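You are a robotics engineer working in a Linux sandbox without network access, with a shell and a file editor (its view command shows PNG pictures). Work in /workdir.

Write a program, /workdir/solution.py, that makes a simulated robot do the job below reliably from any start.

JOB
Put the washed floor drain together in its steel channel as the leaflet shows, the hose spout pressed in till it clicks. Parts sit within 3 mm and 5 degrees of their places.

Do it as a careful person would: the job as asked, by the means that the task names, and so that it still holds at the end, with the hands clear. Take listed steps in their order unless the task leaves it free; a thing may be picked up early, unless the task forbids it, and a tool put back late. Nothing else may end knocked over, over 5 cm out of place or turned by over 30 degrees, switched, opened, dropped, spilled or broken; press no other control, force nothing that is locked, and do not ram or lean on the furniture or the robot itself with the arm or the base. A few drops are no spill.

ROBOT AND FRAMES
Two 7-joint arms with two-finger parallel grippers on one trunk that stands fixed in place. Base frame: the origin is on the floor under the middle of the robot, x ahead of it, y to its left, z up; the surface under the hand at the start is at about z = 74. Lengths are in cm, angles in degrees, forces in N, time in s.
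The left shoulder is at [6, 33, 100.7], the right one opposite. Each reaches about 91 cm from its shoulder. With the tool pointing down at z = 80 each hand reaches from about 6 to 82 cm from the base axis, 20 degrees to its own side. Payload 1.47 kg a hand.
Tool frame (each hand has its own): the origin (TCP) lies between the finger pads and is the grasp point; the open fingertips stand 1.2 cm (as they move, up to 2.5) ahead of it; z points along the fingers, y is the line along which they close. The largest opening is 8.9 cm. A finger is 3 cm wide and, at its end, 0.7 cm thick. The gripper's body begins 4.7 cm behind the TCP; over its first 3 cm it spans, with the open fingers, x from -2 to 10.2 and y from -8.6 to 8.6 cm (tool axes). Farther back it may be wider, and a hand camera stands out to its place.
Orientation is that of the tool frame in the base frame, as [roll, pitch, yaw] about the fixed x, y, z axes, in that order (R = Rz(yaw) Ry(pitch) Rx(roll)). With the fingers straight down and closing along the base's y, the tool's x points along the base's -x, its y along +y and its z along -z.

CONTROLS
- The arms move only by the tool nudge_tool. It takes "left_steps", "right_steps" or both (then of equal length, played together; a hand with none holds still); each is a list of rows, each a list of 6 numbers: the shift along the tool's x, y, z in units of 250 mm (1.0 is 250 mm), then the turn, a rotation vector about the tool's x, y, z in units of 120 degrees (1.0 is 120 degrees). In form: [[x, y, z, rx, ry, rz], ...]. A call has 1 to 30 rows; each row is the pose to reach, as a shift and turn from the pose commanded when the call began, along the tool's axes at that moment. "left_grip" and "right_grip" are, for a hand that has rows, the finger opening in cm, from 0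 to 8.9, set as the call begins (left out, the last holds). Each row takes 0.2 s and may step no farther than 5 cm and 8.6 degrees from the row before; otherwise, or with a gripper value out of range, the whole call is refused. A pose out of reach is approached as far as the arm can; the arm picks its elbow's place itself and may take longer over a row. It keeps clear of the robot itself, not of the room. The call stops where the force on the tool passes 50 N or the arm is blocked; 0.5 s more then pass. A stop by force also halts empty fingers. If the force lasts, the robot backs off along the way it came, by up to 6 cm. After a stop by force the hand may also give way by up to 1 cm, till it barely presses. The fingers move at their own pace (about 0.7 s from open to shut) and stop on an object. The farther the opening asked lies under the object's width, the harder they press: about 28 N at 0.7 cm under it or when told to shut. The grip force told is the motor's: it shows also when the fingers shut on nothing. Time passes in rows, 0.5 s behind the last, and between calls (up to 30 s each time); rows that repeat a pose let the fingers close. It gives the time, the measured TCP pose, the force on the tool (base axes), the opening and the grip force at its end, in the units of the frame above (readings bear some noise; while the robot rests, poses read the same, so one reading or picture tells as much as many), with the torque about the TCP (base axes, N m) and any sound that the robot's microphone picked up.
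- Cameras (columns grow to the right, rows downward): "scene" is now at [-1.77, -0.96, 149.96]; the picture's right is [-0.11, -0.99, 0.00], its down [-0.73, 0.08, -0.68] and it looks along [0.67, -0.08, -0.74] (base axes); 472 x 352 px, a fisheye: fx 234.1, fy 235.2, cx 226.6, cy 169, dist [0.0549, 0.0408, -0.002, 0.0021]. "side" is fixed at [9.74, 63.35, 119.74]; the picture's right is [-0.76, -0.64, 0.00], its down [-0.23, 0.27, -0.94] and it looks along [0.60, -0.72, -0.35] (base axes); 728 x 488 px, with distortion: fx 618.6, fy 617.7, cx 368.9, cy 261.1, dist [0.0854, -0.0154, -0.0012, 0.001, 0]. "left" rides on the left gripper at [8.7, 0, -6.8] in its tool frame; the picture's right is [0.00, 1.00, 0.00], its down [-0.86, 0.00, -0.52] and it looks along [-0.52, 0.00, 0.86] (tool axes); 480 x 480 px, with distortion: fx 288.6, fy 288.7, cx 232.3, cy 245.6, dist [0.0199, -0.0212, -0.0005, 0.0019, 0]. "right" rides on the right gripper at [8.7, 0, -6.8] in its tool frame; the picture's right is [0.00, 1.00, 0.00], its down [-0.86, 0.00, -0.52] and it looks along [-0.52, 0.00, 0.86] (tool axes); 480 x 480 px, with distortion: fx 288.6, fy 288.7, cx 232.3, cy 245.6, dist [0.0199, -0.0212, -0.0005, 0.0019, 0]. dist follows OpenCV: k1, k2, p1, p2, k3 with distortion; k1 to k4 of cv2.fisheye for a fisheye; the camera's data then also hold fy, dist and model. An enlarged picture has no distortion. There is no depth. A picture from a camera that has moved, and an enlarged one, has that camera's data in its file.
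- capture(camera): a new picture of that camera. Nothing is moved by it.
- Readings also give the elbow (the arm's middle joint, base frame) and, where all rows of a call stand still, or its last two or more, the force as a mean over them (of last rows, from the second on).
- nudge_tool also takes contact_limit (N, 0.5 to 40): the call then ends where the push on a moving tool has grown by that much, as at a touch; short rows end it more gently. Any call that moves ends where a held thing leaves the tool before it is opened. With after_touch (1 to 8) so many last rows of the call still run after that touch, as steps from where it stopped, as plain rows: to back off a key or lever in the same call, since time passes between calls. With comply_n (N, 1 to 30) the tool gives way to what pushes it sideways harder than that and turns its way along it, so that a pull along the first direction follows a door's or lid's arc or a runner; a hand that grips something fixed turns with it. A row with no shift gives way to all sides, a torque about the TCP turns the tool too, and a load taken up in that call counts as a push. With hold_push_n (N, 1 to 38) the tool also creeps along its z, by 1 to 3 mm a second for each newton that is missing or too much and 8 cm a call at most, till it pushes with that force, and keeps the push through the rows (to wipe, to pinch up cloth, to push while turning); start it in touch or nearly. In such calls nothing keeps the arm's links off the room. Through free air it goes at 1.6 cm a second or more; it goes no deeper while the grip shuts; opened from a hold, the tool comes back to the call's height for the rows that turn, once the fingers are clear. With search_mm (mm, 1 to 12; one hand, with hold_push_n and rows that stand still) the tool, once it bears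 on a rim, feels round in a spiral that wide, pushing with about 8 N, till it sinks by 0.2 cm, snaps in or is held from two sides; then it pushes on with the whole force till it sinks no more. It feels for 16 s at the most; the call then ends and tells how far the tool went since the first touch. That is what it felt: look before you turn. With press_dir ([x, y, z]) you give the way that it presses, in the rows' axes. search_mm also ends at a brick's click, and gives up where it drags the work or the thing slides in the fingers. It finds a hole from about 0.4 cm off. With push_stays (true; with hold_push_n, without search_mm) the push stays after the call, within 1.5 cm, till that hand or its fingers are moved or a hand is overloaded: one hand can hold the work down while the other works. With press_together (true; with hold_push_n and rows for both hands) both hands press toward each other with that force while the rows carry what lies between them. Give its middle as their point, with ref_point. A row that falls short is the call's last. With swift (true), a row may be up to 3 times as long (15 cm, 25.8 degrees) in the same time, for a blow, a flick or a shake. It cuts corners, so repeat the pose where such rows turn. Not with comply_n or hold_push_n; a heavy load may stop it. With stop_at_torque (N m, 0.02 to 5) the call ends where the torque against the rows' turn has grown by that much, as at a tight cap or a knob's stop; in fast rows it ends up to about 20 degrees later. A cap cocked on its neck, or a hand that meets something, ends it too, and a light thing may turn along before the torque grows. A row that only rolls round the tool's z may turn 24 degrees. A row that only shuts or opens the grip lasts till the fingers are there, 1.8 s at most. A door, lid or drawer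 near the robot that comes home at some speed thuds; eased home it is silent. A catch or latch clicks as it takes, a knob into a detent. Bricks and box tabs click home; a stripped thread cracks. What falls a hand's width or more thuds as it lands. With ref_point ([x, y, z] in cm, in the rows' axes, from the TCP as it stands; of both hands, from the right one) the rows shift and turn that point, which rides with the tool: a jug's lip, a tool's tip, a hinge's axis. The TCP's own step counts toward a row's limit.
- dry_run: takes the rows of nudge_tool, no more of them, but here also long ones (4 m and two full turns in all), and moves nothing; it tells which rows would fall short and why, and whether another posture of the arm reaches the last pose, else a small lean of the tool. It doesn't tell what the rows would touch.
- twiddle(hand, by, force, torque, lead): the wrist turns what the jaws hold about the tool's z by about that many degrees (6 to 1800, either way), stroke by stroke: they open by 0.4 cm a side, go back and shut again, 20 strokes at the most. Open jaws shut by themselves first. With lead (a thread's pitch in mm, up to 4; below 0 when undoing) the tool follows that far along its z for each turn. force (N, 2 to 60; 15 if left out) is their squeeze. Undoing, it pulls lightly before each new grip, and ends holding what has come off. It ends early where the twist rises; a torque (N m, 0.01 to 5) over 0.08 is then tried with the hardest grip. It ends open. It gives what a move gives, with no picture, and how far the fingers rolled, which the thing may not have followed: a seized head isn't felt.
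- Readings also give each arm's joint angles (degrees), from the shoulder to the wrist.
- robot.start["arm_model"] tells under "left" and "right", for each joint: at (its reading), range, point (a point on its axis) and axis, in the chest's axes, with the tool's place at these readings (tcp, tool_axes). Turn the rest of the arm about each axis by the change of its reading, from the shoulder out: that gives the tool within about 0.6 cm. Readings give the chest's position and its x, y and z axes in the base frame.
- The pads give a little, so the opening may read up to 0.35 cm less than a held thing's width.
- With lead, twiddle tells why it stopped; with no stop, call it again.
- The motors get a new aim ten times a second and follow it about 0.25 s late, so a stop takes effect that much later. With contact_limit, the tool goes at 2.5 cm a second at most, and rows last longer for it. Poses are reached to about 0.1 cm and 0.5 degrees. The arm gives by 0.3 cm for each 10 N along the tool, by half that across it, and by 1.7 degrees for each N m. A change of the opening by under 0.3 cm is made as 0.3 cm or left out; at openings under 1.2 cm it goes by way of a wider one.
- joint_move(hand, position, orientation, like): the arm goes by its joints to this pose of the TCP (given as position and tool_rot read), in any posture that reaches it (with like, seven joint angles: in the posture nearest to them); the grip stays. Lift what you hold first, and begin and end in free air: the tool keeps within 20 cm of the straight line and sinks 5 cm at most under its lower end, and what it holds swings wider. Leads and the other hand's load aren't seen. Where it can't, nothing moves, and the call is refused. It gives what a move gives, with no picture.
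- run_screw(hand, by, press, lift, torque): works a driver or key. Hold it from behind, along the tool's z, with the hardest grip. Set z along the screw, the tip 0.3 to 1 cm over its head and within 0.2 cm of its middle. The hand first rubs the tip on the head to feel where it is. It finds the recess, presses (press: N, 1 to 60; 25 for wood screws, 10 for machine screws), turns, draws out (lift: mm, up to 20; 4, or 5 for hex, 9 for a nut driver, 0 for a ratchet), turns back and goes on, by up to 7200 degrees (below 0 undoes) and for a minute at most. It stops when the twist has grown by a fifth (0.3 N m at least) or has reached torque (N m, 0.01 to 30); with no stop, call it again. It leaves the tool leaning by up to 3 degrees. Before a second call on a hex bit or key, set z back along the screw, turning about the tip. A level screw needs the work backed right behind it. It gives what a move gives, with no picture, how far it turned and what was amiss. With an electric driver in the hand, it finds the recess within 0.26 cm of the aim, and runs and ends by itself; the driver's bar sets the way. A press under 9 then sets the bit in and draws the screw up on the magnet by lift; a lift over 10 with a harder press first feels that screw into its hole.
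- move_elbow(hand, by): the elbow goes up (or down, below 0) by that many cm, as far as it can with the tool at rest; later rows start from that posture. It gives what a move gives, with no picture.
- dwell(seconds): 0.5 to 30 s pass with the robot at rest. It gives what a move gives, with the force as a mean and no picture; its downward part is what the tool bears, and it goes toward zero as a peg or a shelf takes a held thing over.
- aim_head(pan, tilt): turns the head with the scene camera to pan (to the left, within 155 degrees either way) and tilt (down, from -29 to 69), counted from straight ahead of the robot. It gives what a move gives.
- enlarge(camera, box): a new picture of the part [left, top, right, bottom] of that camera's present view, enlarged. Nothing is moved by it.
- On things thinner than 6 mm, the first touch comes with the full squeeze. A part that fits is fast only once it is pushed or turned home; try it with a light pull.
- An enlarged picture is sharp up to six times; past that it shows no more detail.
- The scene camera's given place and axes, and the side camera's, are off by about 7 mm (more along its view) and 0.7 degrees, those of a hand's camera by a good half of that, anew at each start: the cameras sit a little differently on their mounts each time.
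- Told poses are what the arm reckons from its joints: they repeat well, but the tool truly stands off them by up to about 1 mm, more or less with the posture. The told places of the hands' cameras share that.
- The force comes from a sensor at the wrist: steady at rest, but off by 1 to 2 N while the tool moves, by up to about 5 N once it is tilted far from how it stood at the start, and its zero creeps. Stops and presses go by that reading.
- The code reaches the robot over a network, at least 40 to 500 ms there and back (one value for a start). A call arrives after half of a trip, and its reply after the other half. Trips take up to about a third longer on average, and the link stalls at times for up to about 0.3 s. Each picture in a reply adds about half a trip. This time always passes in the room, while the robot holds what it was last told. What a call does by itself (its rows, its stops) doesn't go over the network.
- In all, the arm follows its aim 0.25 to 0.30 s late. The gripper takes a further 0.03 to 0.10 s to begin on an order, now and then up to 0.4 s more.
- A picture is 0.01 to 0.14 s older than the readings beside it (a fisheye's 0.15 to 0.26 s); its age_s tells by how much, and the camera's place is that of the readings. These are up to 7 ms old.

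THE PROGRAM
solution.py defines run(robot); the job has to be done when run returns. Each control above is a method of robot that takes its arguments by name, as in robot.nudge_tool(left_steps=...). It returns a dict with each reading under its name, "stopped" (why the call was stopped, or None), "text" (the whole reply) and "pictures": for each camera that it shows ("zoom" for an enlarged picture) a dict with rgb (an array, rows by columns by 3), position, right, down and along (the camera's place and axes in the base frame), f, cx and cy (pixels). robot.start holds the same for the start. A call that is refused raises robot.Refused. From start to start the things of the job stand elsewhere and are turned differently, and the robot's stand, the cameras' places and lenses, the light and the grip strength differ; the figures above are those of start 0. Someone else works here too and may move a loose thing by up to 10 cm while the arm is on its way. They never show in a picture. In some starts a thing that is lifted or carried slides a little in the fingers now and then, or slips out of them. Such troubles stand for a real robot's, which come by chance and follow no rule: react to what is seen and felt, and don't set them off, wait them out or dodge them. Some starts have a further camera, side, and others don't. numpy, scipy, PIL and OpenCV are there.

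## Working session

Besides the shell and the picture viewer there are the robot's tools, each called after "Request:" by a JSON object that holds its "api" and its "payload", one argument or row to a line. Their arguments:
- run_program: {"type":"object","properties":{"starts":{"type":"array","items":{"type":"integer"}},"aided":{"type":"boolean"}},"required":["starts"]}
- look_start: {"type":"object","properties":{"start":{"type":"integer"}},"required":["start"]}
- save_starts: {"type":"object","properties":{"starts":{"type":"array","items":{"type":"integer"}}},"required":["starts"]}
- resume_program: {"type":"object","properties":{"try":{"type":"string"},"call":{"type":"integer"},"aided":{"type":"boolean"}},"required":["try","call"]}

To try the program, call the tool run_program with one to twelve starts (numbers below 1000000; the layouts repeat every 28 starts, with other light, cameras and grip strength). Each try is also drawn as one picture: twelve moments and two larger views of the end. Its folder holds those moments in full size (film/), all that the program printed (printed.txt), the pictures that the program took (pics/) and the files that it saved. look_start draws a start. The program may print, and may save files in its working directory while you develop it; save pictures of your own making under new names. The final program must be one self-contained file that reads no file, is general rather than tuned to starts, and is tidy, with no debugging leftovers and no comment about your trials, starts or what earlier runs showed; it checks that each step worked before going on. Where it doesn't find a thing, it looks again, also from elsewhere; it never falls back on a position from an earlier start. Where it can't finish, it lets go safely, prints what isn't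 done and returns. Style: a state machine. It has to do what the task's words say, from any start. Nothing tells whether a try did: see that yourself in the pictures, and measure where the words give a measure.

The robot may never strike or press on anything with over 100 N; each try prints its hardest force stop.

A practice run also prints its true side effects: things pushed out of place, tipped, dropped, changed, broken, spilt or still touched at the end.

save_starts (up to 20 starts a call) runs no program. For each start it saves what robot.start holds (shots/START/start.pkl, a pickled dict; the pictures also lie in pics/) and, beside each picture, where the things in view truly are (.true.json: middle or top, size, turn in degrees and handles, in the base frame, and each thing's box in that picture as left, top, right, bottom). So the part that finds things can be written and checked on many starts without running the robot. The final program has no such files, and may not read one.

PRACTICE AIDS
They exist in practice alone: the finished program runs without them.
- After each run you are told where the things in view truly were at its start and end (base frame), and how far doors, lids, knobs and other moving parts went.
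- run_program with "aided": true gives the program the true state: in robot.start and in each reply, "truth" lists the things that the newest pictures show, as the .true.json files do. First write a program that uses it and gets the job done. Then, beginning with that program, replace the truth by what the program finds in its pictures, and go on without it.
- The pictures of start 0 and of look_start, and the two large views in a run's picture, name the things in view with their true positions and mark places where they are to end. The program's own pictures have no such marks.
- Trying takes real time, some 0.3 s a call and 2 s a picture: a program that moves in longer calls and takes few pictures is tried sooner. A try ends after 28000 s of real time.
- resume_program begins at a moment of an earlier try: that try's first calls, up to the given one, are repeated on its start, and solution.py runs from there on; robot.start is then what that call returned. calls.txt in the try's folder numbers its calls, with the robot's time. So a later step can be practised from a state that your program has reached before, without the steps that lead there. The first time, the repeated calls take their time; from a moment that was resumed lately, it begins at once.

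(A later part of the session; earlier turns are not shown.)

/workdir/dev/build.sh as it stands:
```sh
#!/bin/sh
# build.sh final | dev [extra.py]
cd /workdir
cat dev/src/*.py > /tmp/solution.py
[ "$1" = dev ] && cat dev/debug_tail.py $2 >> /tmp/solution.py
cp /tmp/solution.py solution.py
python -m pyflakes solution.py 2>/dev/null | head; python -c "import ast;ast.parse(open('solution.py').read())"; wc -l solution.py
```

```bash
cd /workdir; sed -n 471,920p dev/src/60_job.py
```

```text
            return scene.tightness([SPREAD], poses) + Scene(-np.inf, [part]).tightness([SPREAD], poses[:1])

        part, scene, moves = self.part, self.scene(self.part), []
        points = put(part.pose, part.shape.cloud)
        top = points[points[:, 2] > points[:, 2].max() - 0.8].mean(0)
        for hand, side, back in product(self.hands, SIDES, (2.8, 4)):
            ahead = side * unit(part.pose[:3, 2] * (1, 1, 0))
            heading, way = np.degrees(np.arctan2(ahead[1], ahead[0])), (back + 2) * ahead
            poses = np.array([shift(top - back * ahead - UP) @ fingertips(heading + swing, lean, SPREAD)
                              for swing, lean in product(range(0, 360, 30), (0, 15, 30, 45))])
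            routes = [np.vstack([route(4, way), route(HEADROOM)])]
            cost, i, _ = best_pose(hand.arm, poses, scene, tightness, routes, repeats(poses, self.effort.picks))
            if i is not None:
                cost += 4 * (side > 0) + 8 * (scene.room(part.swept(3 * ahead + 0.6 * UP)).min() < 0.2)
                moves.append(Move(cost, State.TOPPLE, hand, None, poses[i], shift(way)))
        return cheapest(moves)

    def picks(self, grips, worth=lambda: np.inf):
        """The ways to take the part with these grips, as long as they cost less than is worth it."""
        part, scene = self.part, self.scene(self.part)
        routes = [route(scene.climb(part.shape, part.pose), aside) for aside in ways_out(part, self.channel)]
        for grip, hand in product(grips, self.hands if routes else ()):
            if grip.cost >= worth():
                return
            cost, goal, shifts = plan_pick(hand.arm, part, grip, scene, routes, self.effort.picks)
            if grip.cost + cost < worth():
                yield Move(grip.cost + cost, State.PICK, hand, grip, goal, shifts)

    def plan_detour(self, grips, best):
        """The best of these picks that leads on to a new grip, if it is better than best."""
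        picks = sorted(self.picks(grips), key=lambda pick: pick.cost)
        for hand in self.hands:
            own = {id(pick.grip): pick for pick in picks if pick.hand is hand}
            takes = self.seating_grips(hand.other) if own else []
            for grip in distinct((pick.grip for pick in own.values()), 6):
                pick = own[id(grip)]
                if pick.cost + 3 < best.cost:
                    best = cheapest([best, replace(pick, cost=pick.cost + self.plan_regrip(hand, grip, takes).cost)])
        return best

    # ---- states

    def prepare(self):
        for hand in self.hands:
            hand.swing(hand.home)
        return State.SURVEY

    def survey(self):
        for hand in (self.hand, self.hand.other):
            hand.park(self.scene())
        self.channel.pose = None
        self.spot_leaflet()
        self.take_overviews()
        self.spot([self.channel], ROUGHLY_LEVEL)
        if self.channel.pose is None or (self.leaflet.pose is None and self.rounds < 3):
            return State.SURVEY
        return State.CALIBRATE

    def calibrate(self):
        """Learns from several views of the channel how each camera sits on its mount."""
        reference = None
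        for hand in (self.hand, self.hand.other):
            self.use(hand)
            views, poses, poor = [], [], []
            while len(views) < len(CALIBRATION_LEANS):
                view = hand.look_at(self.channel.top, self.scene(), views + poor, leans=CALIBRATION_LEANS[len(views)])
                T = self.search_drain(view, ROUGHLY_LEVEL)
                if T is None and len(poor) < 3:
                    poor.append(view)
                elif T is None or (poses and apart(T, poses[0])[0] > 3):
                    raise Trouble('the channel is not where it was')
                else:
                    views.append(view)
                    poses.append(T)
            T = fit_mount(hand.camera, CHANNEL, views, poses)
            others, spread = self.others(self.channel), (1, 1, 1, 0.005, 0.005, 0.3)
            T, support = fit(CHANNEL, T, views, others, spread, FINE, camera=hand.camera)
            if support < SUPPORTED:
                raise Trouble(f'the {hand.name} camera\'s views do not agree')
            if reference is not None and apart(T, reference)[0] < 0.4:
                hand.bias = hand.bias + reference[:3, 3] - T[:3, 3]
            else:
                reference = T
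        self.place_drain(reference)
        self.table, self.calibrated, self.effort = reference[2, 3], True, Effort()
        return State.TAKE_STOCK

    def take_stock(self):
        """Finds what is still loose on the table in overviews; what is missing is looked for once more."""
        loose = [part for part in self.parts if not part.done]
        for part in loose:
            if part.pose is not None and part.middle[2] < self.table + 5:
                part.pose = None
        for _ in range(2):
            missing = [part for part in loose if part.pose is None]
            if missing:
                if not self.overviews:
                    self.take_overviews()
                self.measure_leaflet()
                self.spot([part for part in missing if part is self.grate], ON_TABLE)
                self.spot([part for part in missing if part is not self.grate], ON_TABLE)
            self.overviews = []
        return State.FIND if self.part else State.NEXT_PART

    def next_part(self):
        waiting = [part for part in self.parts if not part.done]
        if not waiting:
            return State.PUSH_BACK
        going_back = self.part is not None and not self.part.done
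        self.setbacks += going_back
        if self.setbacks > MOST_SETBACKS:
            return State.FINISH
        self.part, self.effort = waiting[0], Effort(self.link.clicks)
        return State.REVIEW if self.part is self.grate and not going_back and self.setbacks < 3 else State.FIND

    def search(self):
        """Looks for the part in turn around its last place, in the drain, all over the table and under the channel."""
        part, kind, effort, channel = self.part, self.part.kind, self.effort, self.channel.pose
        if part.pose is not None:
            effort.last_seen, part.pose = part.middle, None
        place, effort.searches = ('around', 'drain', 'table', 'under')[effort.searches % 4], effort.searches + 1
        if place == 'table' or effort.last_seen is None and effort.searches == 1:
            return State.TAKE_STOCK
        if place == 'around' and effort.last_seen is not None:
            below = shift(*effort.last_seen[:2], self.table)
            points = put(below, [(7 + kind.shape.radius) * turn('z', a)[:3, 0] for a in range(0, 360, 20)])
            perches, reach = put(below, [0.45 * kind.shape.radius * UP]), 10
        elif place == 'under':
            points = put(channel, [(x, (-1) ** (effort.searches // 4) * 4.5, 2) for x in range(-14, 15, 2)])
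            perches, reach = put(channel, [(x, 0, 2) for x in (-8, 8)]), 8
        else:
            points, height = self.channel.top, 13 if self.grate.done else 12 if part is self.grate else 9.3
            mouth = put(kind.seats[0], kind.shape.middle) + 1.3 * UP
            perches, reach = put(channel, [mouth, *((x, 0, height) for x in (-11, -4, 4, 11))]), 5
        middle, others = points.mean(0), self.others(part)
        views = [self.use(self.nearest_hand(middle)).look_at(points, self.scene(), effort.poor_views[-3:], margin=8)]
        poses = search(kind, views[0], np.r_[middle[:2], self.table], 18, others)
        if place == 'drain' or self.ranked(poses, views)[0][0] < SURE:
            poses += search_tumbled(kind, views[0], perches, reach, others, 4 * len(perches))
        if place == 'drain':        # in any one view, its slots and edges may pass for the part
            views.append(self.hand.look_at(points, self.scene(), views, margin=8))
            poses = [best_fit(kind.shape, [T], views, others, LOOSE)[0] for T in (*poses, *(channel @ kind.seats))]
        score, T = self.ranked(poses, views)[0]
        if score < GLIMPSED:
            effort.poor_views += views
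            return State.SEARCH
        part.pose = T
        return State.FIND

    def find(self):
        """Looks at the part from two sides, to know where and how it lies."""
        part, kind, effort = self.part, self.part.kind, self.effort
        if self.out_of_turn:
            return State.NEXT_PART
        if part.pose is None:
            return State.SEARCH
        hand, others, middle = self.use(self.nearest_hand(part.middle)), self.others(part), part.middle
        views = [hand.look_at(part.top, self.scene(), effort.poor_views[-2:], margin=4)]
        resting = self.ranked(search(kind, views[0], np.r_[middle[:2], self.table], 4, others, count=2), views)
        tumbled = [(0, None)]
        if resting[0][0] < PLAIN:
            poses = search_tumbled(kind, views[0], [middle], 3, others, 5)
            tumbled = self.ranked(poses + [best_fit(kind.shape, [part.pose], views, others, LOOSE)[0]], views)
        score = max(resting[0][0], tumbled[0][0])
        if score > GLIMPSED:
            part.pose = (resting if resting[0][0] == score else tumbled)[0][1]
            views.append(hand.look_at(part.top, self.scene(), views, margin=4))
            resting, tumbled = self.refitted(resting, views, LEVEL), self.refitted(tumbled, views, LOOSE)
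            score, T = resting if resting[0] > tumbled[0] - 0.08 else tumbled
        if score < SURE:
            effort.false_spots.append(middle)
            effort.poor_views.append(views[0])
            part.pose = part.pose if effort.last_seen is None else None
            return State.SEARCH
        part.pose, effort.searches, effort.last_seen = T, 0, None
        part.seat = min(self.free_seats, key=lambda seat: apart(self.channel.pose @ seat, T) @ (1, 0.02))
        return State.CHECK if self.entered(part) else State.PLAN

    def plan(self):
        """Chooses hand and grip: one that also seats the part if it can be, else one that leads to such a grip."""
        part, grips, best = self.part, self.part.kind.grips, Move()
        for pick in self.picks([grip for grip in grips if grip.final], lambda: best.cost):
            best = cheapest([best, replace(pick, cost=pick.cost + self.plan_seat(pick.hand, pick.grip).cost)])
        if best.cost > 8:
            best = self.plan_detour(grips, cheapest([best, self.plan_room()]))
        if best.cost > 12 and not part.kind.soft:
            best = self.plan_detour(part.pinches(), best)
        if np.isinf(best.cost) and part.kind.soft and part.askew:
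            best = self.plan_topple()
        if np.isinf(best.cost) and part.middle[2] < self.table + 4:
            best = self.plan_draw()
        if np.isinf(best.cost):
            raise Trouble(f'there is no way to take the {part.kind.name}')
        self.move = best
        return best.state

    def make_room(self):
        """Pushes the channel off a part that lies too close to it to be taken."""
        self.shove()
        return State.FIND

    def draw_near(self):
        """Draws a part toward the robot when it lies too far off to be taken."""
        part, start, way, opening = self.part, self.move.target, self.move.route, self.move.grip.width
        hand = self.reach_down(shift(0, 0, 0.5 * (part is self.grate)) @ start, HEADROOM + 1.8, opening)
        if part is not self.grate:
            hand.set_fingers(2 * part.shape.half[0] - 1)
            hand.feel(way @ hand.pose, 8, 0.4)
            hand.set_fingers(opening)
        elif hand.feel(shift(0, 0, -1.6) @ start, 6, 0.15):
            raise Trouble('the grate is not where it was')
        else:
            down = (-UP @ hand.pose[:3, :3]).tolist()
            hand.play([hand.pose] * 3 + line(hand.pose, way @ hand.pose, 0.4, 2), hold_push_n=10, press_dir=down)
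        part.pose = way @ part.pose
        hand.rise(4)
        return State.FIND

    def topple(self):
        """Pushes a soft part over when it stands so that no finger gets into it."""
        start, way = self.move.target, self.move.route
        hand = self.reach_down(start, HEADROOM, SPREAD)
        self.effort.picks.append(start)
        hand.feel(way @ start, 6, 0.25)
        self.part.pose = shift(way[:3, 3] / 4) @ self.part.pose
        hand.rise(4)
        return State.FIND

    def pick(self):
        part, grip, hand, effort = self.part, self.move.grip, self.use(self.move.hand), self.effort
        planned, relative, top = part.pose, inv(part.pose) @ self.move.target, self.move.route[-1]
        aside = top[:3, 3] * (1, 1, 0)
        hand.travel(top @ self.move.target, self.scene(), grip.opening)
        for stop in (aside if aside.any() else 3 * UP, 0 * UP, None):
            view = hand.look(part.middle, part.shape.radius + 1.5)
            part.pose, support = fit(part.shape, part.pose, [view], self.others(part), ON_TABLE)
            if support < SUPPORTED - 0.06 or (apart(part.pose, planned) > (0.8, 8)).any():
                part.pose = planned
                effort.picks.append(self.move.target)
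                raise Lost(f'the {part.kind.name} is not where it was')
            if stop is not None and not hand.feel(shift(stop) @ part.pose @ relative, 6, 0.5 if stop.any() else 0.3):
                effort.picks.append(self.move.target)
                raise Trouble('the fingers met something')
        hand.trim(part.pose @ relative)
        effort.picks.append(self.move.target)
        effort.clicks, effort.troubles_in_hand, effort.presses = self.link.clicks, 0, 0
        part.pose = part.swivelled(grip.swivel)
        hand.take(part, grip)
        for way in [aside + 0.3 * UP] * int(aside.any()) + [2 * UP]:
            goal = shift(way) @ hand.pose
            if not any(hand.feel(goal, 12, 0.4) for _ in range(3)):     # a wedged part comes free by and by
                hand.release(grip.opening)
                raise Trouble(f'the {part.kind.name} is caught')
        hand.rise(top[2, 3] - 2)
        return State.INSPECT

    def inspect(self):
        """Looks at the part in the fingers and decides how it goes on from there."""
        hand, part = self.hand, self.part
        self.measure_load(hand, [hand.look(part.middle, part.shape.radius + 1.5)])
        self.move = self.plan_seat(hand, hand.grip)
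        if np.isinf(self.move.cost):
            self.move = self.plan_regrip(hand, hand.grip, self.seating_grips(hand.other))
        if np.isinf(self.move.cost):
            raise Trouble(f'there is no way on with the {part.kind.name}')
        return self.move.state

    def hand_over(self):
        part, grip, giver, taker = self.part, self.move.grip, self.use(self.hand), self.hand.other
        giver.travel(self.move.target @ giver.grip.pose, self.scene())
        taker.travel(part.pose @ grip.pose @ shift(0, 0, -STANDOFF), self.scene(), grip.opening)
        for back in (3, 0):
            self.measure_load(giver, [hand.look(part.middle, part.shape.radius + 1.5) for hand in self.hands])
            if (apart(part.pose, self.move.target) > (1, 10)).any():
                raise Trouble(f'the {part.kind.name} has slid in the fingers')
            if not taker.feel(part.pose @ grip.pose @ shift(0, 0, -back), 5, 0.3):
                raise Trouble('the hands met')
        taker.trim(part.pose @ grip.pose)
        taker.take(part, grip)
        self.hand = taker
        giver.release(giver.grip.opening)
        giver.move(giver.pose @ shift(0, 0, -STANDOFF))
        self.use(taker)
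        return State.INSPECT

    def put_down(self):
        hand, place = self.use(self.hand), self.move.target
        hand.travel(shift(0, 0, HEADROOM + 1.8) @ place @ hand.grip.pose, self.scene())
        if hand.feel(shift(0, 0, 1) @ place @ hand.grip.pose, 5, 0.5):
            hand.feel(shift(0, 0, -0.2) @ place @ hand.grip.pose, 4, 0.15)
        self.effort.picks.clear()
        self.leave(HEADROOM + 1.8)
        return State.FIND

    def seat(self):
        part, kind, hand = self.part, self.part.kind, self.use(self.hand)

        def goal(height, nudge=(0, 0)):
            return self.channel.pose @ shift(*nudge, height) @ part.seat @ hand.grip.pose

        def height():
            return part.pose[2, 3] - (self.channel.pose @ part.seat)[2, 3]

        part.seat = self.move.target
        climb = self.scene().climb(kind.shape, self.channel.pose @ part.seat)
        if kind.shape is GRATE:
            self.uncover_drain()
        hand.travel(goal(climb), self.scene())
        if kind.shape is not GRATE:
            self.measure_drain([hand.look()])
        for nudge in NUDGES:
            for above, force in ((kind.mouth + 0.6, 5), (kind.mouth + 0.6, None)):
                self.measure_load(hand, [hand.look(part.middle, kind.shape.radius + 1.5)])
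                if (apart(hand.pose, goal(height())) > (1.2, 5)).any():
                    hand.rise(climb - height())
                    return State.INSPECT
                if not force:
                    hand.trim(goal(above, nudge))
                elif not hand.feel(goal(above, nudge), force, 0.4):
                    raise Trouble(f'the {kind.name} met something on its way down')
            for force in (4.5, 11):
                free = hand.feel(goal(kind.entry - (0.15 if kind.entry else 0.7), nudge), force, 0.15)
                if free and not kind.entry and height() < -0.4:
                    raise Trouble(f'nothing bears the {kind.name}')
                if height() < kind.entry + 0.3:
                    self.leave(climb)
                    return State.CHECK
            hand.rise(kind.mouth + 0.6 - height())
        self.effort.refusing_seats.append(part.seat)
        raise Trouble(f'the {kind.name} does not go in')

    def uncover_drain(self):
        """Lets the free hand measure the channel, which the held grate hides from the other."""
        hand = self.hand
        if beside(put(inv(self.channel.pose) @ self.part.pose, GRATE.sparse)) < 0:
            hand.travel(shift(0, 20 * hand.arm.side, 0) @ hand.pose, self.scene())
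        self.locate_drain(hand.other)
        self.use(hand)

    def check(self):
        """Measures the part against its place, from two sides."""
        part, kind, hand, effort, views = self.part, self.part.kind, self.hand, self.effort, []
        for _ in range(2):
            views.append(hand.look_at(part.top, self.scene(), effort.poor_views[-2:] + views, margin=5))
        self.measure_drain(views, SUPPORTED - 0.12)
        seat = self.channel.pose @ part.seat
        guesses = seat, part.pose, shift(0, 0, kind.mouth) @ seat
        T, support = best_fit(kind.shape, guesses, views, self.others(part), LOOSE)
        if support < SUPPORTED:
            effort.poor_views += views
            raise Trouble(f'the {kind.name} does not show in its place')
        part.pose = T
        off, angle = self.misfit(part)
        snug = self.clicked if kind.clicks else off[2] < 0.1 and angle < 1.5
        if norm(off) < 0.26 and angle < 3.5 and (snug or not kind.pusher or effort.presses >= 2):
            part.done = True
            print(f'The {kind.name} sits within {10 * norm(off):.1f} mm and {angle:.1f} degrees of its place.')
            return State.NEXT_PART
        return State.PRESS if kind.pusher and self.entered(part) and effort.presses < len(PUSHES) else State.PLAN

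    def press(self):
        """Pushes the part home with both fingertips, harder each time."""
        part, kind, scene = self.part, self.part.kind, self.scene(self.part)
        opening, height = kind.pusher
        places, moves = self.channel.pose @ part.seat @ kind.spins, []
        for hand, lean in product(self.hands, (0, 10, 20)):
            tips = Grip(shift(0, 0, height) @ fingertips(0, lean, opening), opening)
            cost, i = plan_release(hand.arm, tips, places, scene, 7)
            if i is not None:
                cost += lean / 5 + (hand is not self.hand)
                moves.append(Move(cost, State.PRESS, hand, tips, places[i] @ tips.pose))
        if not moves:
            raise Trouble(f'the {kind.name} cannot be reached to press it')
        hand, home = self.use(cheapest(moves).hand), cheapest(moves).target
        relative, above = inv(self.channel.pose) @ home, max(self.misfit(part)[0][2], 0) + 0.7
        hand.travel(shift(0, 0, 7.5) @ home, self.scene(), opening)
        self.measure_drain([hand.look()])
        home = self.channel.pose @ relative
        hand.feel(shift(0, 0, above) @ home, 5, 0.4)
        for force in PUSHES[self.effort.presses:]:
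            if hand.asked != opening:
                hand.set_fingers(opening)
            hand.trim(shift(0, 0, above) @ home)
            hand.push(shift(0, 0, -0.3 - GIVE * force) @ home, force)
            hand.release(max(opening, hand.width) + LOOSENING)
            hand.move(shift(0, 0, above) @ home)
            if self.clicked or not kind.clicks:
                break
        self.effort.presses += 1
        hand.rise(7)
        part.pose = self.channel.pose @ part.seat
        return State.CHECK

    def review(self):
        """Before the grate hides them: are the basket and the combs still in their places?"""
        views = self.locate_drain(self.hand)
        for part in self.drain[1:]:
            if not part.kind.pusher:
                part.pose, support = fit(part.shape, part.pose, views, self.others(part), LOOSE)
                off, angle = self.misfit(part)
                part.done = support > SUPPORTED - 0.06 and norm(off) < 0.28 and angle < 4.5
        return State.FIND

    def push_back(self):
        """Brings the channel back to its place if it had to be pushed far."""
        if norm(self.shoved) <= ASTRAY:
            return State.FINISH
        self.move = self.plan_shove(lambda way: norm(self.shoved) - norm(self.shoved + way), self.others(*self.drain))
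        if np.isinf(self.move.cost):
            raise Trouble('the channel cannot be pushed back')
        self.shove()
        return State.PUSH_BACK

    def recover(self):
        """Gets the hands clear and looks afresh; a part that gives trouble in the fingers is laid down."""
        holder, effort = next((hand for hand in self.hands if hand.load), None), self.effort
        if not self.calibrated:
            return State.SURVEY
        if self.lost and self.part.pose is not None:
            effort.last_seen, effort.searches, self.part.pose = self.part.middle, 0, None
        for hand in self.hands:
            hand.back_off(self.scene())
        self.hand = holder or self.hand
        self.locate_drain(self.use(self.hand))
        self.lost, effort.troubles = False, effort.troubles + 1
        if holder:
            effort.troubles_in_hand += 1
            give_up = effort.troubles_in_hand % 3 == 0 or self.out_of_turn
            self.move = self.plan_put_down(holder, holder.grip) if give_up else Move()
            return self.move.state if np.isfinite(self.move.cost) else State.INSPECT
        return State.FIND if self.part and effort.troubles % 3 else State.TAKE_STOCK

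    def let_go(self):
        """Lays down whatever is held."""
        for hand in self.hands:
            if hand.load:
                self.hand, self.move = hand, self.plan_put_down(hand, hand.grip)
                if np.isfinite(self.move.cost):
                    self.put_down()
        return State.FINISH

    def finish(self):
        self.use(self.hand.other).park(self.scene())
        return State.END


def run(robot):
    Job(robot).run()
```

```bash
cd /workdir; cat dev/flow.sh dev/drops3.py dev/debug_tail.py dev/bench.py dev/resume.py; for s in 35 46 52; do echo == $s; dev/flow.sh runs/064_start$s | tail -30 | cut -c1-1500; done
```

```text
#!/bin/sh
# flow.sh RUNFOLDER : the states of a dev try in one line
grep -E "^[A-Z]|TROUBLE|  ->|DROP" $1/log.txt | sed -n '5,$p' | cut -c1-110 | sed -E 's/ real [0-9]* call / @/; s/ +/ /g; s/grip \[[^]]*\] //; s/^([A-Z_]+) [a-z ]+ @/\1@/' | awk '{printf "%s; ", $0} END{print ""}'
# dev only: lets the chosen parts fall several times on their way to the seat, and stops after the last of them
MAX_TROUBLES, MAX_REAL = 30, 4800
_play = Hand.play
def play(self, poses, opening=None, **options):
    job = _D['job']
    rng = _D.setdefault('rng', np.random.default_rng(SEED + int(abs(job.link.robot.start['left_position'][0]) * 100)))
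    if self.load and opening is None and _D['state'] == 'seat' and 'contact_limit' not in options:
        i = job.parts.index(self.load)
        left = _D.setdefault('drops', {}).setdefault(i, list(rng.uniform(size=TIMES)) if i in WHICH else [])
        at = np.array([put(inv(job.channel.pose) @ T @ inv(self.grip.pose), self.load.shape.middle) for T in poses])
        far = norm(at[:, :2] - self.load.seat[:2, 3], axis=1)
        u = left[0] if left else 0
        inside = np.flatnonzero(far < (0.6 if u < 0.35 else 0.6 + ((u - 0.35) / 0.65) ** 1.5 * 24))
        if left and len(inside):
            left.pop(0)
            _play(self, poses[:inside[0] + 1])
            _log('  DROP', self.load.kind.name, put(inv(job.channel.pose), self.load.middle))
            for w, n in ((min(self.width + 2, 8.9), 4), (self.asked, 4)):
                self.link.call('nudge_tool', **{self.name + '_steps': [[0] * 6] * n, self.name + '_grip': float(w)})
            self.mind_loads()
            return _play(self, poses[inside[0]:])
    return _play(self, poses, opening, **options)
Hand.play = play
_next = Job.next_part
Job.next_part = lambda self: State.END if all(p.done for p in self.parts[:max(WHICH) + 1]) else _next(self)
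SEED, WHICH, TIMES = 4, (4, 5, 6, 7), 2


# ======== dev only
import pickle, time, os, traceback
np.set_printoptions(precision=2, suppress=True, linewidth=170)
_N = {'floor drain leaflet': 'leaflet', 'drain channel': 'channel', 'drain seal': 'seal', 'drain grate': 'grate'}
MAX_TROUBLES, MAX_REAL = 10, 4200
_D = dict(h='left', pending=[], n=0, job=None, log=open('log.txt', 'w'), t0=time.time(), state='', fits=[])
def _log(*a):
    print(*a, file=_D['log'], flush=True)
def _snapshot(job):
    return dict(things=[(t.kind.name, t.pose, t.seat, t.done) for t in (job.leaflet, job.channel, *job.parts)], table=job.table,
                part=job.parts.index(job.part) if job.part else None, hand=job.hand.name, calibrated=job.calibrated,
                hands={h.name: dict(mount=h.camera.mount, tint=h.camera.table_tint, bias=h.bias, load=bool(h.load), asked=h.asked,
                                    grip=h.grip and (h.grip.pose, h.grip.width, h.grip.final, h.grip.cost), pose=h.pose, q=h.posture) for h in job.hands})
def _restore(job, snap):
    for t, (_, t.pose, t.seat, t.done) in zip((job.leaflet, job.channel, *job.parts), snap['things']): pass
    job.table, job.calibrated, job.rounds = snap['table'], snap['calibrated'], 1
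    job.part = None if snap['part'] is None else job.parts[snap['part']]
    for h in job.hands:
        d = snap['hands'][h.name]
        h.camera.mount, h.camera.table_tint, h.bias, h.asked = d['mount'], d['tint'], d['bias'], d['asked']
        h.load, h.grip = job.part if d['load'] else None, d['grip'] and Grip(*d['grip'])
        if h.name == snap['hand']: job.hand = h
def _flush():
    job = _D['job']
    for n, view, truth, hand, before in _D['pending']:
        img = view.rgb.copy(); text = ''
        for t in job.others():
            try:
                for u, v in view.outline(t.shape, t.pose, job.others(t))[1]:
                    img[int(v + .5), int(u + .5)] = (255, 0, 0) if t is job.part else (0, 255, 255)
            except Exception:
                pass
            near = [x for x in truth or [] if _N.get(x['name'], x['name']) == t.kind.name]
            if near and (t is job.part or t is job.channel or _D['state'] == 'take_stock'):
                x = min(near, key=lambda x: norm(t.middle - x['centre']))
                c = put(t.pose, t.shape.cloud)
                text += ' | %s e%s tilt %.0f/%d' % (t.kind.name[-6:], t.middle - x['centre'], angle_between(t.pose[:3, 2], UP), x['tilt'])
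        cv2.putText(img, '%d %s %s' % (n, _D['state'], hand), (4, 16), 0, 0.55, (255, 0, 255), 2)
        cv2.imwrite('v%03d.jpg' % n, img[..., ::-1], [1, 92])
        pickle.dump(dict(rgb=view.rgb, told=view.told, focus=view.focus, centre=view.centre, balls=view.balls, hand=hand, truth=truth,
                         state=_D['state'], before=before, after=_snapshot(job)), open('v%03d.pkl' % n, 'wb'))
        _log('    v%d' % n, ' '.join(_D['fits'][-14:]), text)
        _D['fits'] = []
    _D['pending'] = []
_fit, _judge, _look, _call, _best = fit, judge, Hand.look, Link.call, best_fit
def best_fit(*a, **k):
    was = _D.get("judging"); _D["judging"] = True
    r = _best(*a, **k)
    _D["judging"] = was; _D["fits"].append("%.2f" % r[1])
    return r
def fit(*a, **k):
    r = _fit(*a, **k)
    if not _D.get('judging'): _D['fits'].append('%.2f' % r[1])
    return r
def judge(*a, **k):
    _D['judging'] = True
    r = _judge(*a, **k)
    _D['judging'] = False
    _D['fits'].append('J%.2f' % r)
    return r
def look(self, *a, **k):
    view = _look(self, *a, **k)
    _D['pending'].append((_D['n'], view, self.link.reading.get('truth'), self.name, _snapshot(_D['job']))); _D['n'] += 1
    return view
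Hand.look = look
def call(self, control, **k):
    if control != 'enlarge': _flush()
    r = _call(self, control, **k)
    _D['calls'] = _D.get('calls', 0) + 1
    if control != 'enlarge':
        h = _D['h'] = k.get('hand') or ('left' if 'left_steps' in k else 'right' if 'right_steps' in k else _D['h'])
        heard = [l for l in r['text'].split('\n') if 'heard' in l]
        _log('  c%d %s %s n%d%s t%.0f' % (_D['calls'], control[:5], h[0], len(k.get(h + '_steps', [])), ' L%g' % k['contact_limit'] if 'contact_limit' in k else '', r['clock']),
             np.array(r[h + '_position']), 'F', np.round(r[h + '_contact_force'], 1), 'w', r[h + '_width'], r[h + '_grip_force'], 'q', np.round(r[h + '_joint angles']).astype(int), (r['stopped'] or '').replace('the force on the tool changed by as much as was asked', 'TOUCH').replace('stopped in ', '')[:90], *heard)
    return r
Link.call = call
def _wrap(name):
    inner = getattr(Job, name)
    def outer(self):
        _D['job'], _D['state'] = self, name
        _D['same'] = _D.get('same', 0) + 1 if name in ('find', 'take_stock', 'survey', 'search') else 0
        if time.time() - _D['t0'] > MAX_REAL or _D["same"] > 24: raise SystemError('dev abort')
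        _log('%s %s real %.0f call %d' % (name.upper(), self.part.kind.name if self.part else '', time.time() - _D['t0'], _D.get('calls', 0)))
        pickle.dump(_snapshot(self), open('s%03d_%s.pkl' % (_D.get('calls', 0), name), 'wb'))
        try:
            r = inner(self)
            if name in ('plan', 'inspect') and self.move.grip:
                m = self.move; _log('  ->', m.state.name, m.hand.name, 'cost %.2f' % m.cost, 'grip', m.grip.pose[:3, 3], 'lean %.0f' % angle_between(m.grip.pose[:3, 2], -UP), 'w', m.grip.width)
            if name == 'calibrate':
                _log('  table', self.table, [(h.name, h.camera.mount[:3, 3], rotation_vector(np.eye(4), h.camera.mount), h.bias) for h in self.hands])
            return r
        except Trouble as e:
            _log('  TROUBLE', e); _D['troubles'] = _D.get('troubles', 0) + 1
            if _D['troubles'] > MAX_TROUBLES: raise SystemError('dev abort: ' + str(e))
            raise
        finally:
            _flush()
    setattr(Job, name, outer)
for _s in State:
    if _s is not State.END: _wrap(_s.name.lower())
def run(robot):
    state = State.PREPARE
    if 'RESUME' in globals():
        import base64, zlib
        start, snap, name, _D['calls'] = pickle.loads(zlib.decompress(base64.b64decode(RESUME)))
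        class Proxy:
            def __getattr__(self, k): return start if k == 'start' else getattr(robot, k)
        job = Job(Proxy()); job.link.reading.update(robot.start); _restore(job, snap); state = State[name.upper()]
    else:
        job, start = Job(robot), dict(robot.start)
    pickle.dump(start, open('start.pkl', 'wb'))
    try:
        _D['job'] = job
        if 'HOOK' in globals(): HOOK(job, state)
        else: job.run(state)
    except Exception:
        print(traceback.format_exc()[-(60 if 'dev abort' in traceback.format_exc() else 900):])
    print('real %.0f s, calls %d, pictures %d' % (time.time() - _D['t0'], _D.get('calls', 0), _D['n']))
import glob
for f in sorted(glob.glob('/workdir/dev/src/*.py')): exec(open(f).read())
import pickle, time, sys, json
from types import SimpleNamespace as NS
np.set_printoptions(precision=2,suppress=True,linewidth=170)
NAMES={'floor drain leaflet':'leaflet','drain channel':'channel','drain seal':'seal','drain grate':'grate'}
def folder(run): return glob.glob(f'/workdir/runs/{run}*')[0]
def restore(job, snap):
    for t, (_, t.pose, t.seat, t.done) in zip((job.leaflet, job.channel, *job.parts), snap['things']): pass
    job.table, job.calibrated, job.rounds = snap['table'], snap['calibrated'], 1
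    job.part = None if snap['part'] is None else job.parts[snap['part']]
    for h in job.hands:
        d = snap['hands'][h.name]
        h.camera.mount, h.camera.table_tint, h.bias, h.asked = d['mount'], d['tint'], d['bias'], d['asked']
        h.load, h.grip = job.part if d['load'] else None, d['grip'] and Grip(*d['grip'])
        T = d['pose']
        job.link.reading.update({h.name+'_position': T[:3,3]-h.bias, h.name+'_tool_rot': Rotation.from_matrix(T[:3,:3]).as_euler('xyz',degrees=True), h.name+'_joint angles': d['q'], h.name+'_width': d['grip'][1] if d['load'] else d['asked']})
        if h.name == snap['hand']: job.hand = h
    return job
def new_job(run): return Job(NS(start=pickle.load(open(folder(run)+'/start.pkl','rb'))))
def snap(run, name): return restore(new_job(run), pickle.load(open(glob.glob(f'{folder(run)}/s{name}*.pkl')[0],'rb')))
def load(run, n, when='before', job=None):
    d=pickle.load(open(f'{folder(run)}/v{n:03d}.pkl','rb'))
    job=job or restore(new_job(run), d[when])
    hand=next(h for h in job.hands if h.name==d['hand'])
    if hand.camera.table_tint is None: hand.camera.table_tint=d['after']['hands'][hand.name]['tint']
    return job, View(d['rgb'],d['told'],d['focus'],d['centre'],hand.camera,d['balls']), d
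def truth(d, name): return [x for x in d['truth'] or [] if NAMES.get(x['name'],x['name'])==name]
def draw(view, items, name=None, k=1):
    img=cv2.resize(view.rgb,None,fx=k,fy=k,interpolation=cv2.INTER_CUBIC)
    for (shape,T),c in zip(items,[(255,0,0),(0,255,255),(255,0,255),(0,255,0),(255,255,0)]*9):
        for u,v in view.outline(shape,T,())[1]: img[int((v+.5)*k),int((u+.5)*k)]=c
    if name: cv2.imwrite(name,img[...,::-1])
    return img
# resume.py RUN CALL STATE [hook.py] -> builds solution.py that continues from that snapshot (state: find/plan/inspect/check/press/next_part)
import sys, pickle, zlib, base64, glob, os, numpy as np
run=glob.glob(f'/workdir/runs/{sys.argv[1]}*')[0]; call=int(sys.argv[2]); name=sys.argv[3]
start=pickle.load(open(run+'/start.pkl','rb'))
start['pictures']={k:dict(v,rgb=v['rgb']*0) for k,v in start['pictures'].items() if k in('left','right')}
snap=pickle.load(open(sorted(f for f in glob.glob(f'{run}/s*_{name}.pkl') if int(os.path.basename(f)[1:4])<=call)[-1],'rb'))
open('/tmp/res.py','w').write('RESUME = %r\n'%base64.b64encode(zlib.compress(pickle.dumps((start,snap,name,call)))).decode()+(open(sys.argv[4]).read() if len(sys.argv)>4 else ''))
os.system('/workdir/dev/build.sh dev /tmp/res.py'); print(run)
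== 35
NEXT_PART @65; FIND@65; PLAN@72;  -> PICK right cost 0.44 lean 0 w 1.4; PICK@72; INSPECT@87;  -> SEAT right cost 0.37 lean 0 w 1.4; SEAT@88;  TROUBLE the seal does not show in the fingers; RECOVER@93; INSPECT@100;  -> PUT_DOWN right cost 6.70 lean 3 w 1.4; PUT_DOWN@101; FIND@112; PLAN@117;  -> PICK left cost 0.44 lean 0 w 1.4; PICK@117; INSPECT@133;  -> SEAT left cost 0.40 lean 0 w 1.4; SEAT@134; CHECK@148; PRESS@154; CHECK@163; PRESS@168; CHECK@176; NEXT_PART@181; FIND@181; PLAN@186;  -> PICK left cost 0.42 lean 0 w 5.4; PICK@186; INSPECT@195;  -> SEAT left cost 0.31 lean 1 w 5.4; SEAT@196; CHECK@209; NEXT_PART@214; FIND@214; PLAN@220;  -> PICK left cost 0.35 lean 0 w 5.2; PICK@220; INSPECT@230;  -> SEAT left cost 0.47 lean 0 w 5.2; SEAT@231; CHECK@242; NEXT_PART@247; FIND@247; PLAN@253;  -> PICK left cost 0.76 lean 8 w 5.4; PICK@253; INSPECT@264;  -> SEAT left cost 0.38 lean 8 w 5.4; SEAT@265; CHECK@275; NEXT_PART@280; FIND@280; PLAN@288;  -> PICK left cost 0.77 lean 8 w 1.4; PICK@288; INSPECT@304;  -> SEAT left cost 0.18 lean 8 w 1.4; SEAT@305;  DROP hair comb [-8.77 -0.06 15.91];  TROUBLE the hair comb has slipped out of the fingers; RECOVER@308; FIND@313; SEARCH@313; SEARCH@317; FIND@323; CHECK@330; NEXT_PART@336; FIND@336; PLAN@345;  -> PICK left cost 0.20 lean 0 w 1.4; PICK@345; INSPECT@359;  -> SEAT left cost 0.54 lean 0 w 1.4; SEAT@360;  DROP hair comb [-7.77 15.04 13.87];  TROUBLE the hair comb has slipped out of the fingers; RECOVER@363; FIND@369; SEARCH@369; FIND@
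== 46
NEXT_PART @54; FIND@54; PLAN@61;  -> PICK left cost 0.43 lean 0 w 1.4; PICK@61;  TROUBLE the seal has slipped out of the fingers; RECOVER@72; FIND@78; SEARCH@78; FIND@80; PLAN@86;  -> PICK left cost 0.43 lean 0 w 1.4; PICK@86; INSPECT@97;  -> PUT_DOWN left cost 6.42 lean 3 w 1.4; PUT_DOWN@98; FIND@109; PLAN@114;  -> PICK right cost 0.43 lean 0 w 1.4; PICK@114; INSPECT@131;  -> SEAT right cost 0.24 lean 0 w 1.4; SEAT@132; CHECK@144; PRESS@149; CHECK@158; NEXT_PART@163; FIND@163; PLAN@171;  -> PICK left cost 0.45 lean 0 w 5.4; PICK@171; INSPECT@181;  -> SEAT left cost 0.59 lean 0 w 5.4; SEAT@182; CHECK@207; NEXT_PART@212; FIND@212; PLAN@217;  -> PICK left cost 0.36 lean 0 w 5.2; PICK@217; INSPECT@226;  -> SEAT left cost 0.32 lean 1 w 5.2; SEAT@227; CHECK@238; NEXT_PART@243; FIND@243; PLAN@249;  -> PICK left cost 0.74 lean 0 w 5.4; PICK@249; INSPECT@259;  -> SEAT left cost 0.58 lean 1 w 5.4; SEAT@260; CHECK@272; NEXT_PART@277; FIND@277; PLAN@286;  -> PICK left cost 1.78 lean 15 w 1.4; PICK@286; INSPECT@302;  -> SEAT left cost 0.70 lean 16 w 1.4; SEAT@303;  DROP hair comb [-7.44 11.51 13.94];  TROUBLE the hair comb has slipped out of the fingers; RECOVER@306; FIND@311; SEARCH@311; FIND@316; PLAN@322;  -> PICK left cost 3.36 lean 30 w 1.4; PICK@322; INSPECT@337;  -> SEAT left cost 0.47 lean 30 w 1.4; SEAT@338;  DROP hair comb [ 8.71 0.03 15.69];  TROUBLE the hair comb has slipped out of the fingers; RECOVER@342; FIND@348; SEARCH@348; SEARCH@350; FIND@356; PLAN@362;  TROUBLE there 
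== 52
NEXT_PART @55; FIND@55; PLAN@61;  -> PICK left cost 0.43 lean 0 w 1.4; PICK@61; INSPECT@70;  -> SEAT left cost 0.27 lean 0 w 1.4; SEAT@71; CHECK@85; PRESS@90; CHECK@98; NEXT_PART@103; FIND@103; PLAN@110;  -> PICK left cost 0.64 lean 8 w 5.4; PICK@110; INSPECT@119;  -> SEAT left cost 0.45 lean 8 w 5.4; SEAT@120; CHECK@132; NEXT_PART@138; FIND@138; PLAN@143;  -> PICK left cost 0.98 lean 8 w 5.2; PICK@143; INSPECT@153;  -> SEAT left cost 0.37 lean 8 w 5.2; SEAT@154; CHECK@165; NEXT_PART@171; FIND@171; PLAN@177;  -> PICK left cost 1.17 lean 15 w 5.4; PICK@177; INSPECT@187;  -> SEAT left cost 0.40 lean 15 w 5.4; SEAT@188; CHECK@199; NEXT_PART@204; FIND@204; PLAN@213;  -> PICK right cost 0.29 lean 0 w 1.4; PICK@213; INSPECT@224;  -> SEAT right cost 0.67 lean 1 w 1.4; SEAT@225;  DROP hair comb [-9.01 0.01 17.82];  TROUBLE the hair comb has slipped out of the fingers; RECOVER@229; FIND@234; SEARCH@234; SEARCH@236; FIND@246; CHECK@252; NEXT_PART@260; FIND@260; PLAN@270;  -> PICK right cost 1.19 lean 15 w 1.4; PICK@270; INSPECT@281;  -> SEAT right cost 0.93 lean 16 w 1.4; SEAT@282;  DROP hair comb [ 8.64 -0.03 17.89];  TROUBLE the hair comb has slipped out of the fingers; RECOVER@286; FIND@291; SEARCH@291; SEARCH@297; FIND@303; CHECK@312; NEXT_PART@318; REVIEW@318; FIND@324; PLAN@333;  -> PICK right cost 0.88 lean 15 w 4; PICK@333;  TROUBLE the grate has slipped out of the fingers; RECOVER@344; FIND@349; SEARCH@349; FIND@352; PLAN@357;  -> PICK right cost 0.89 lean 15 w 4; PICK@357; IN
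```

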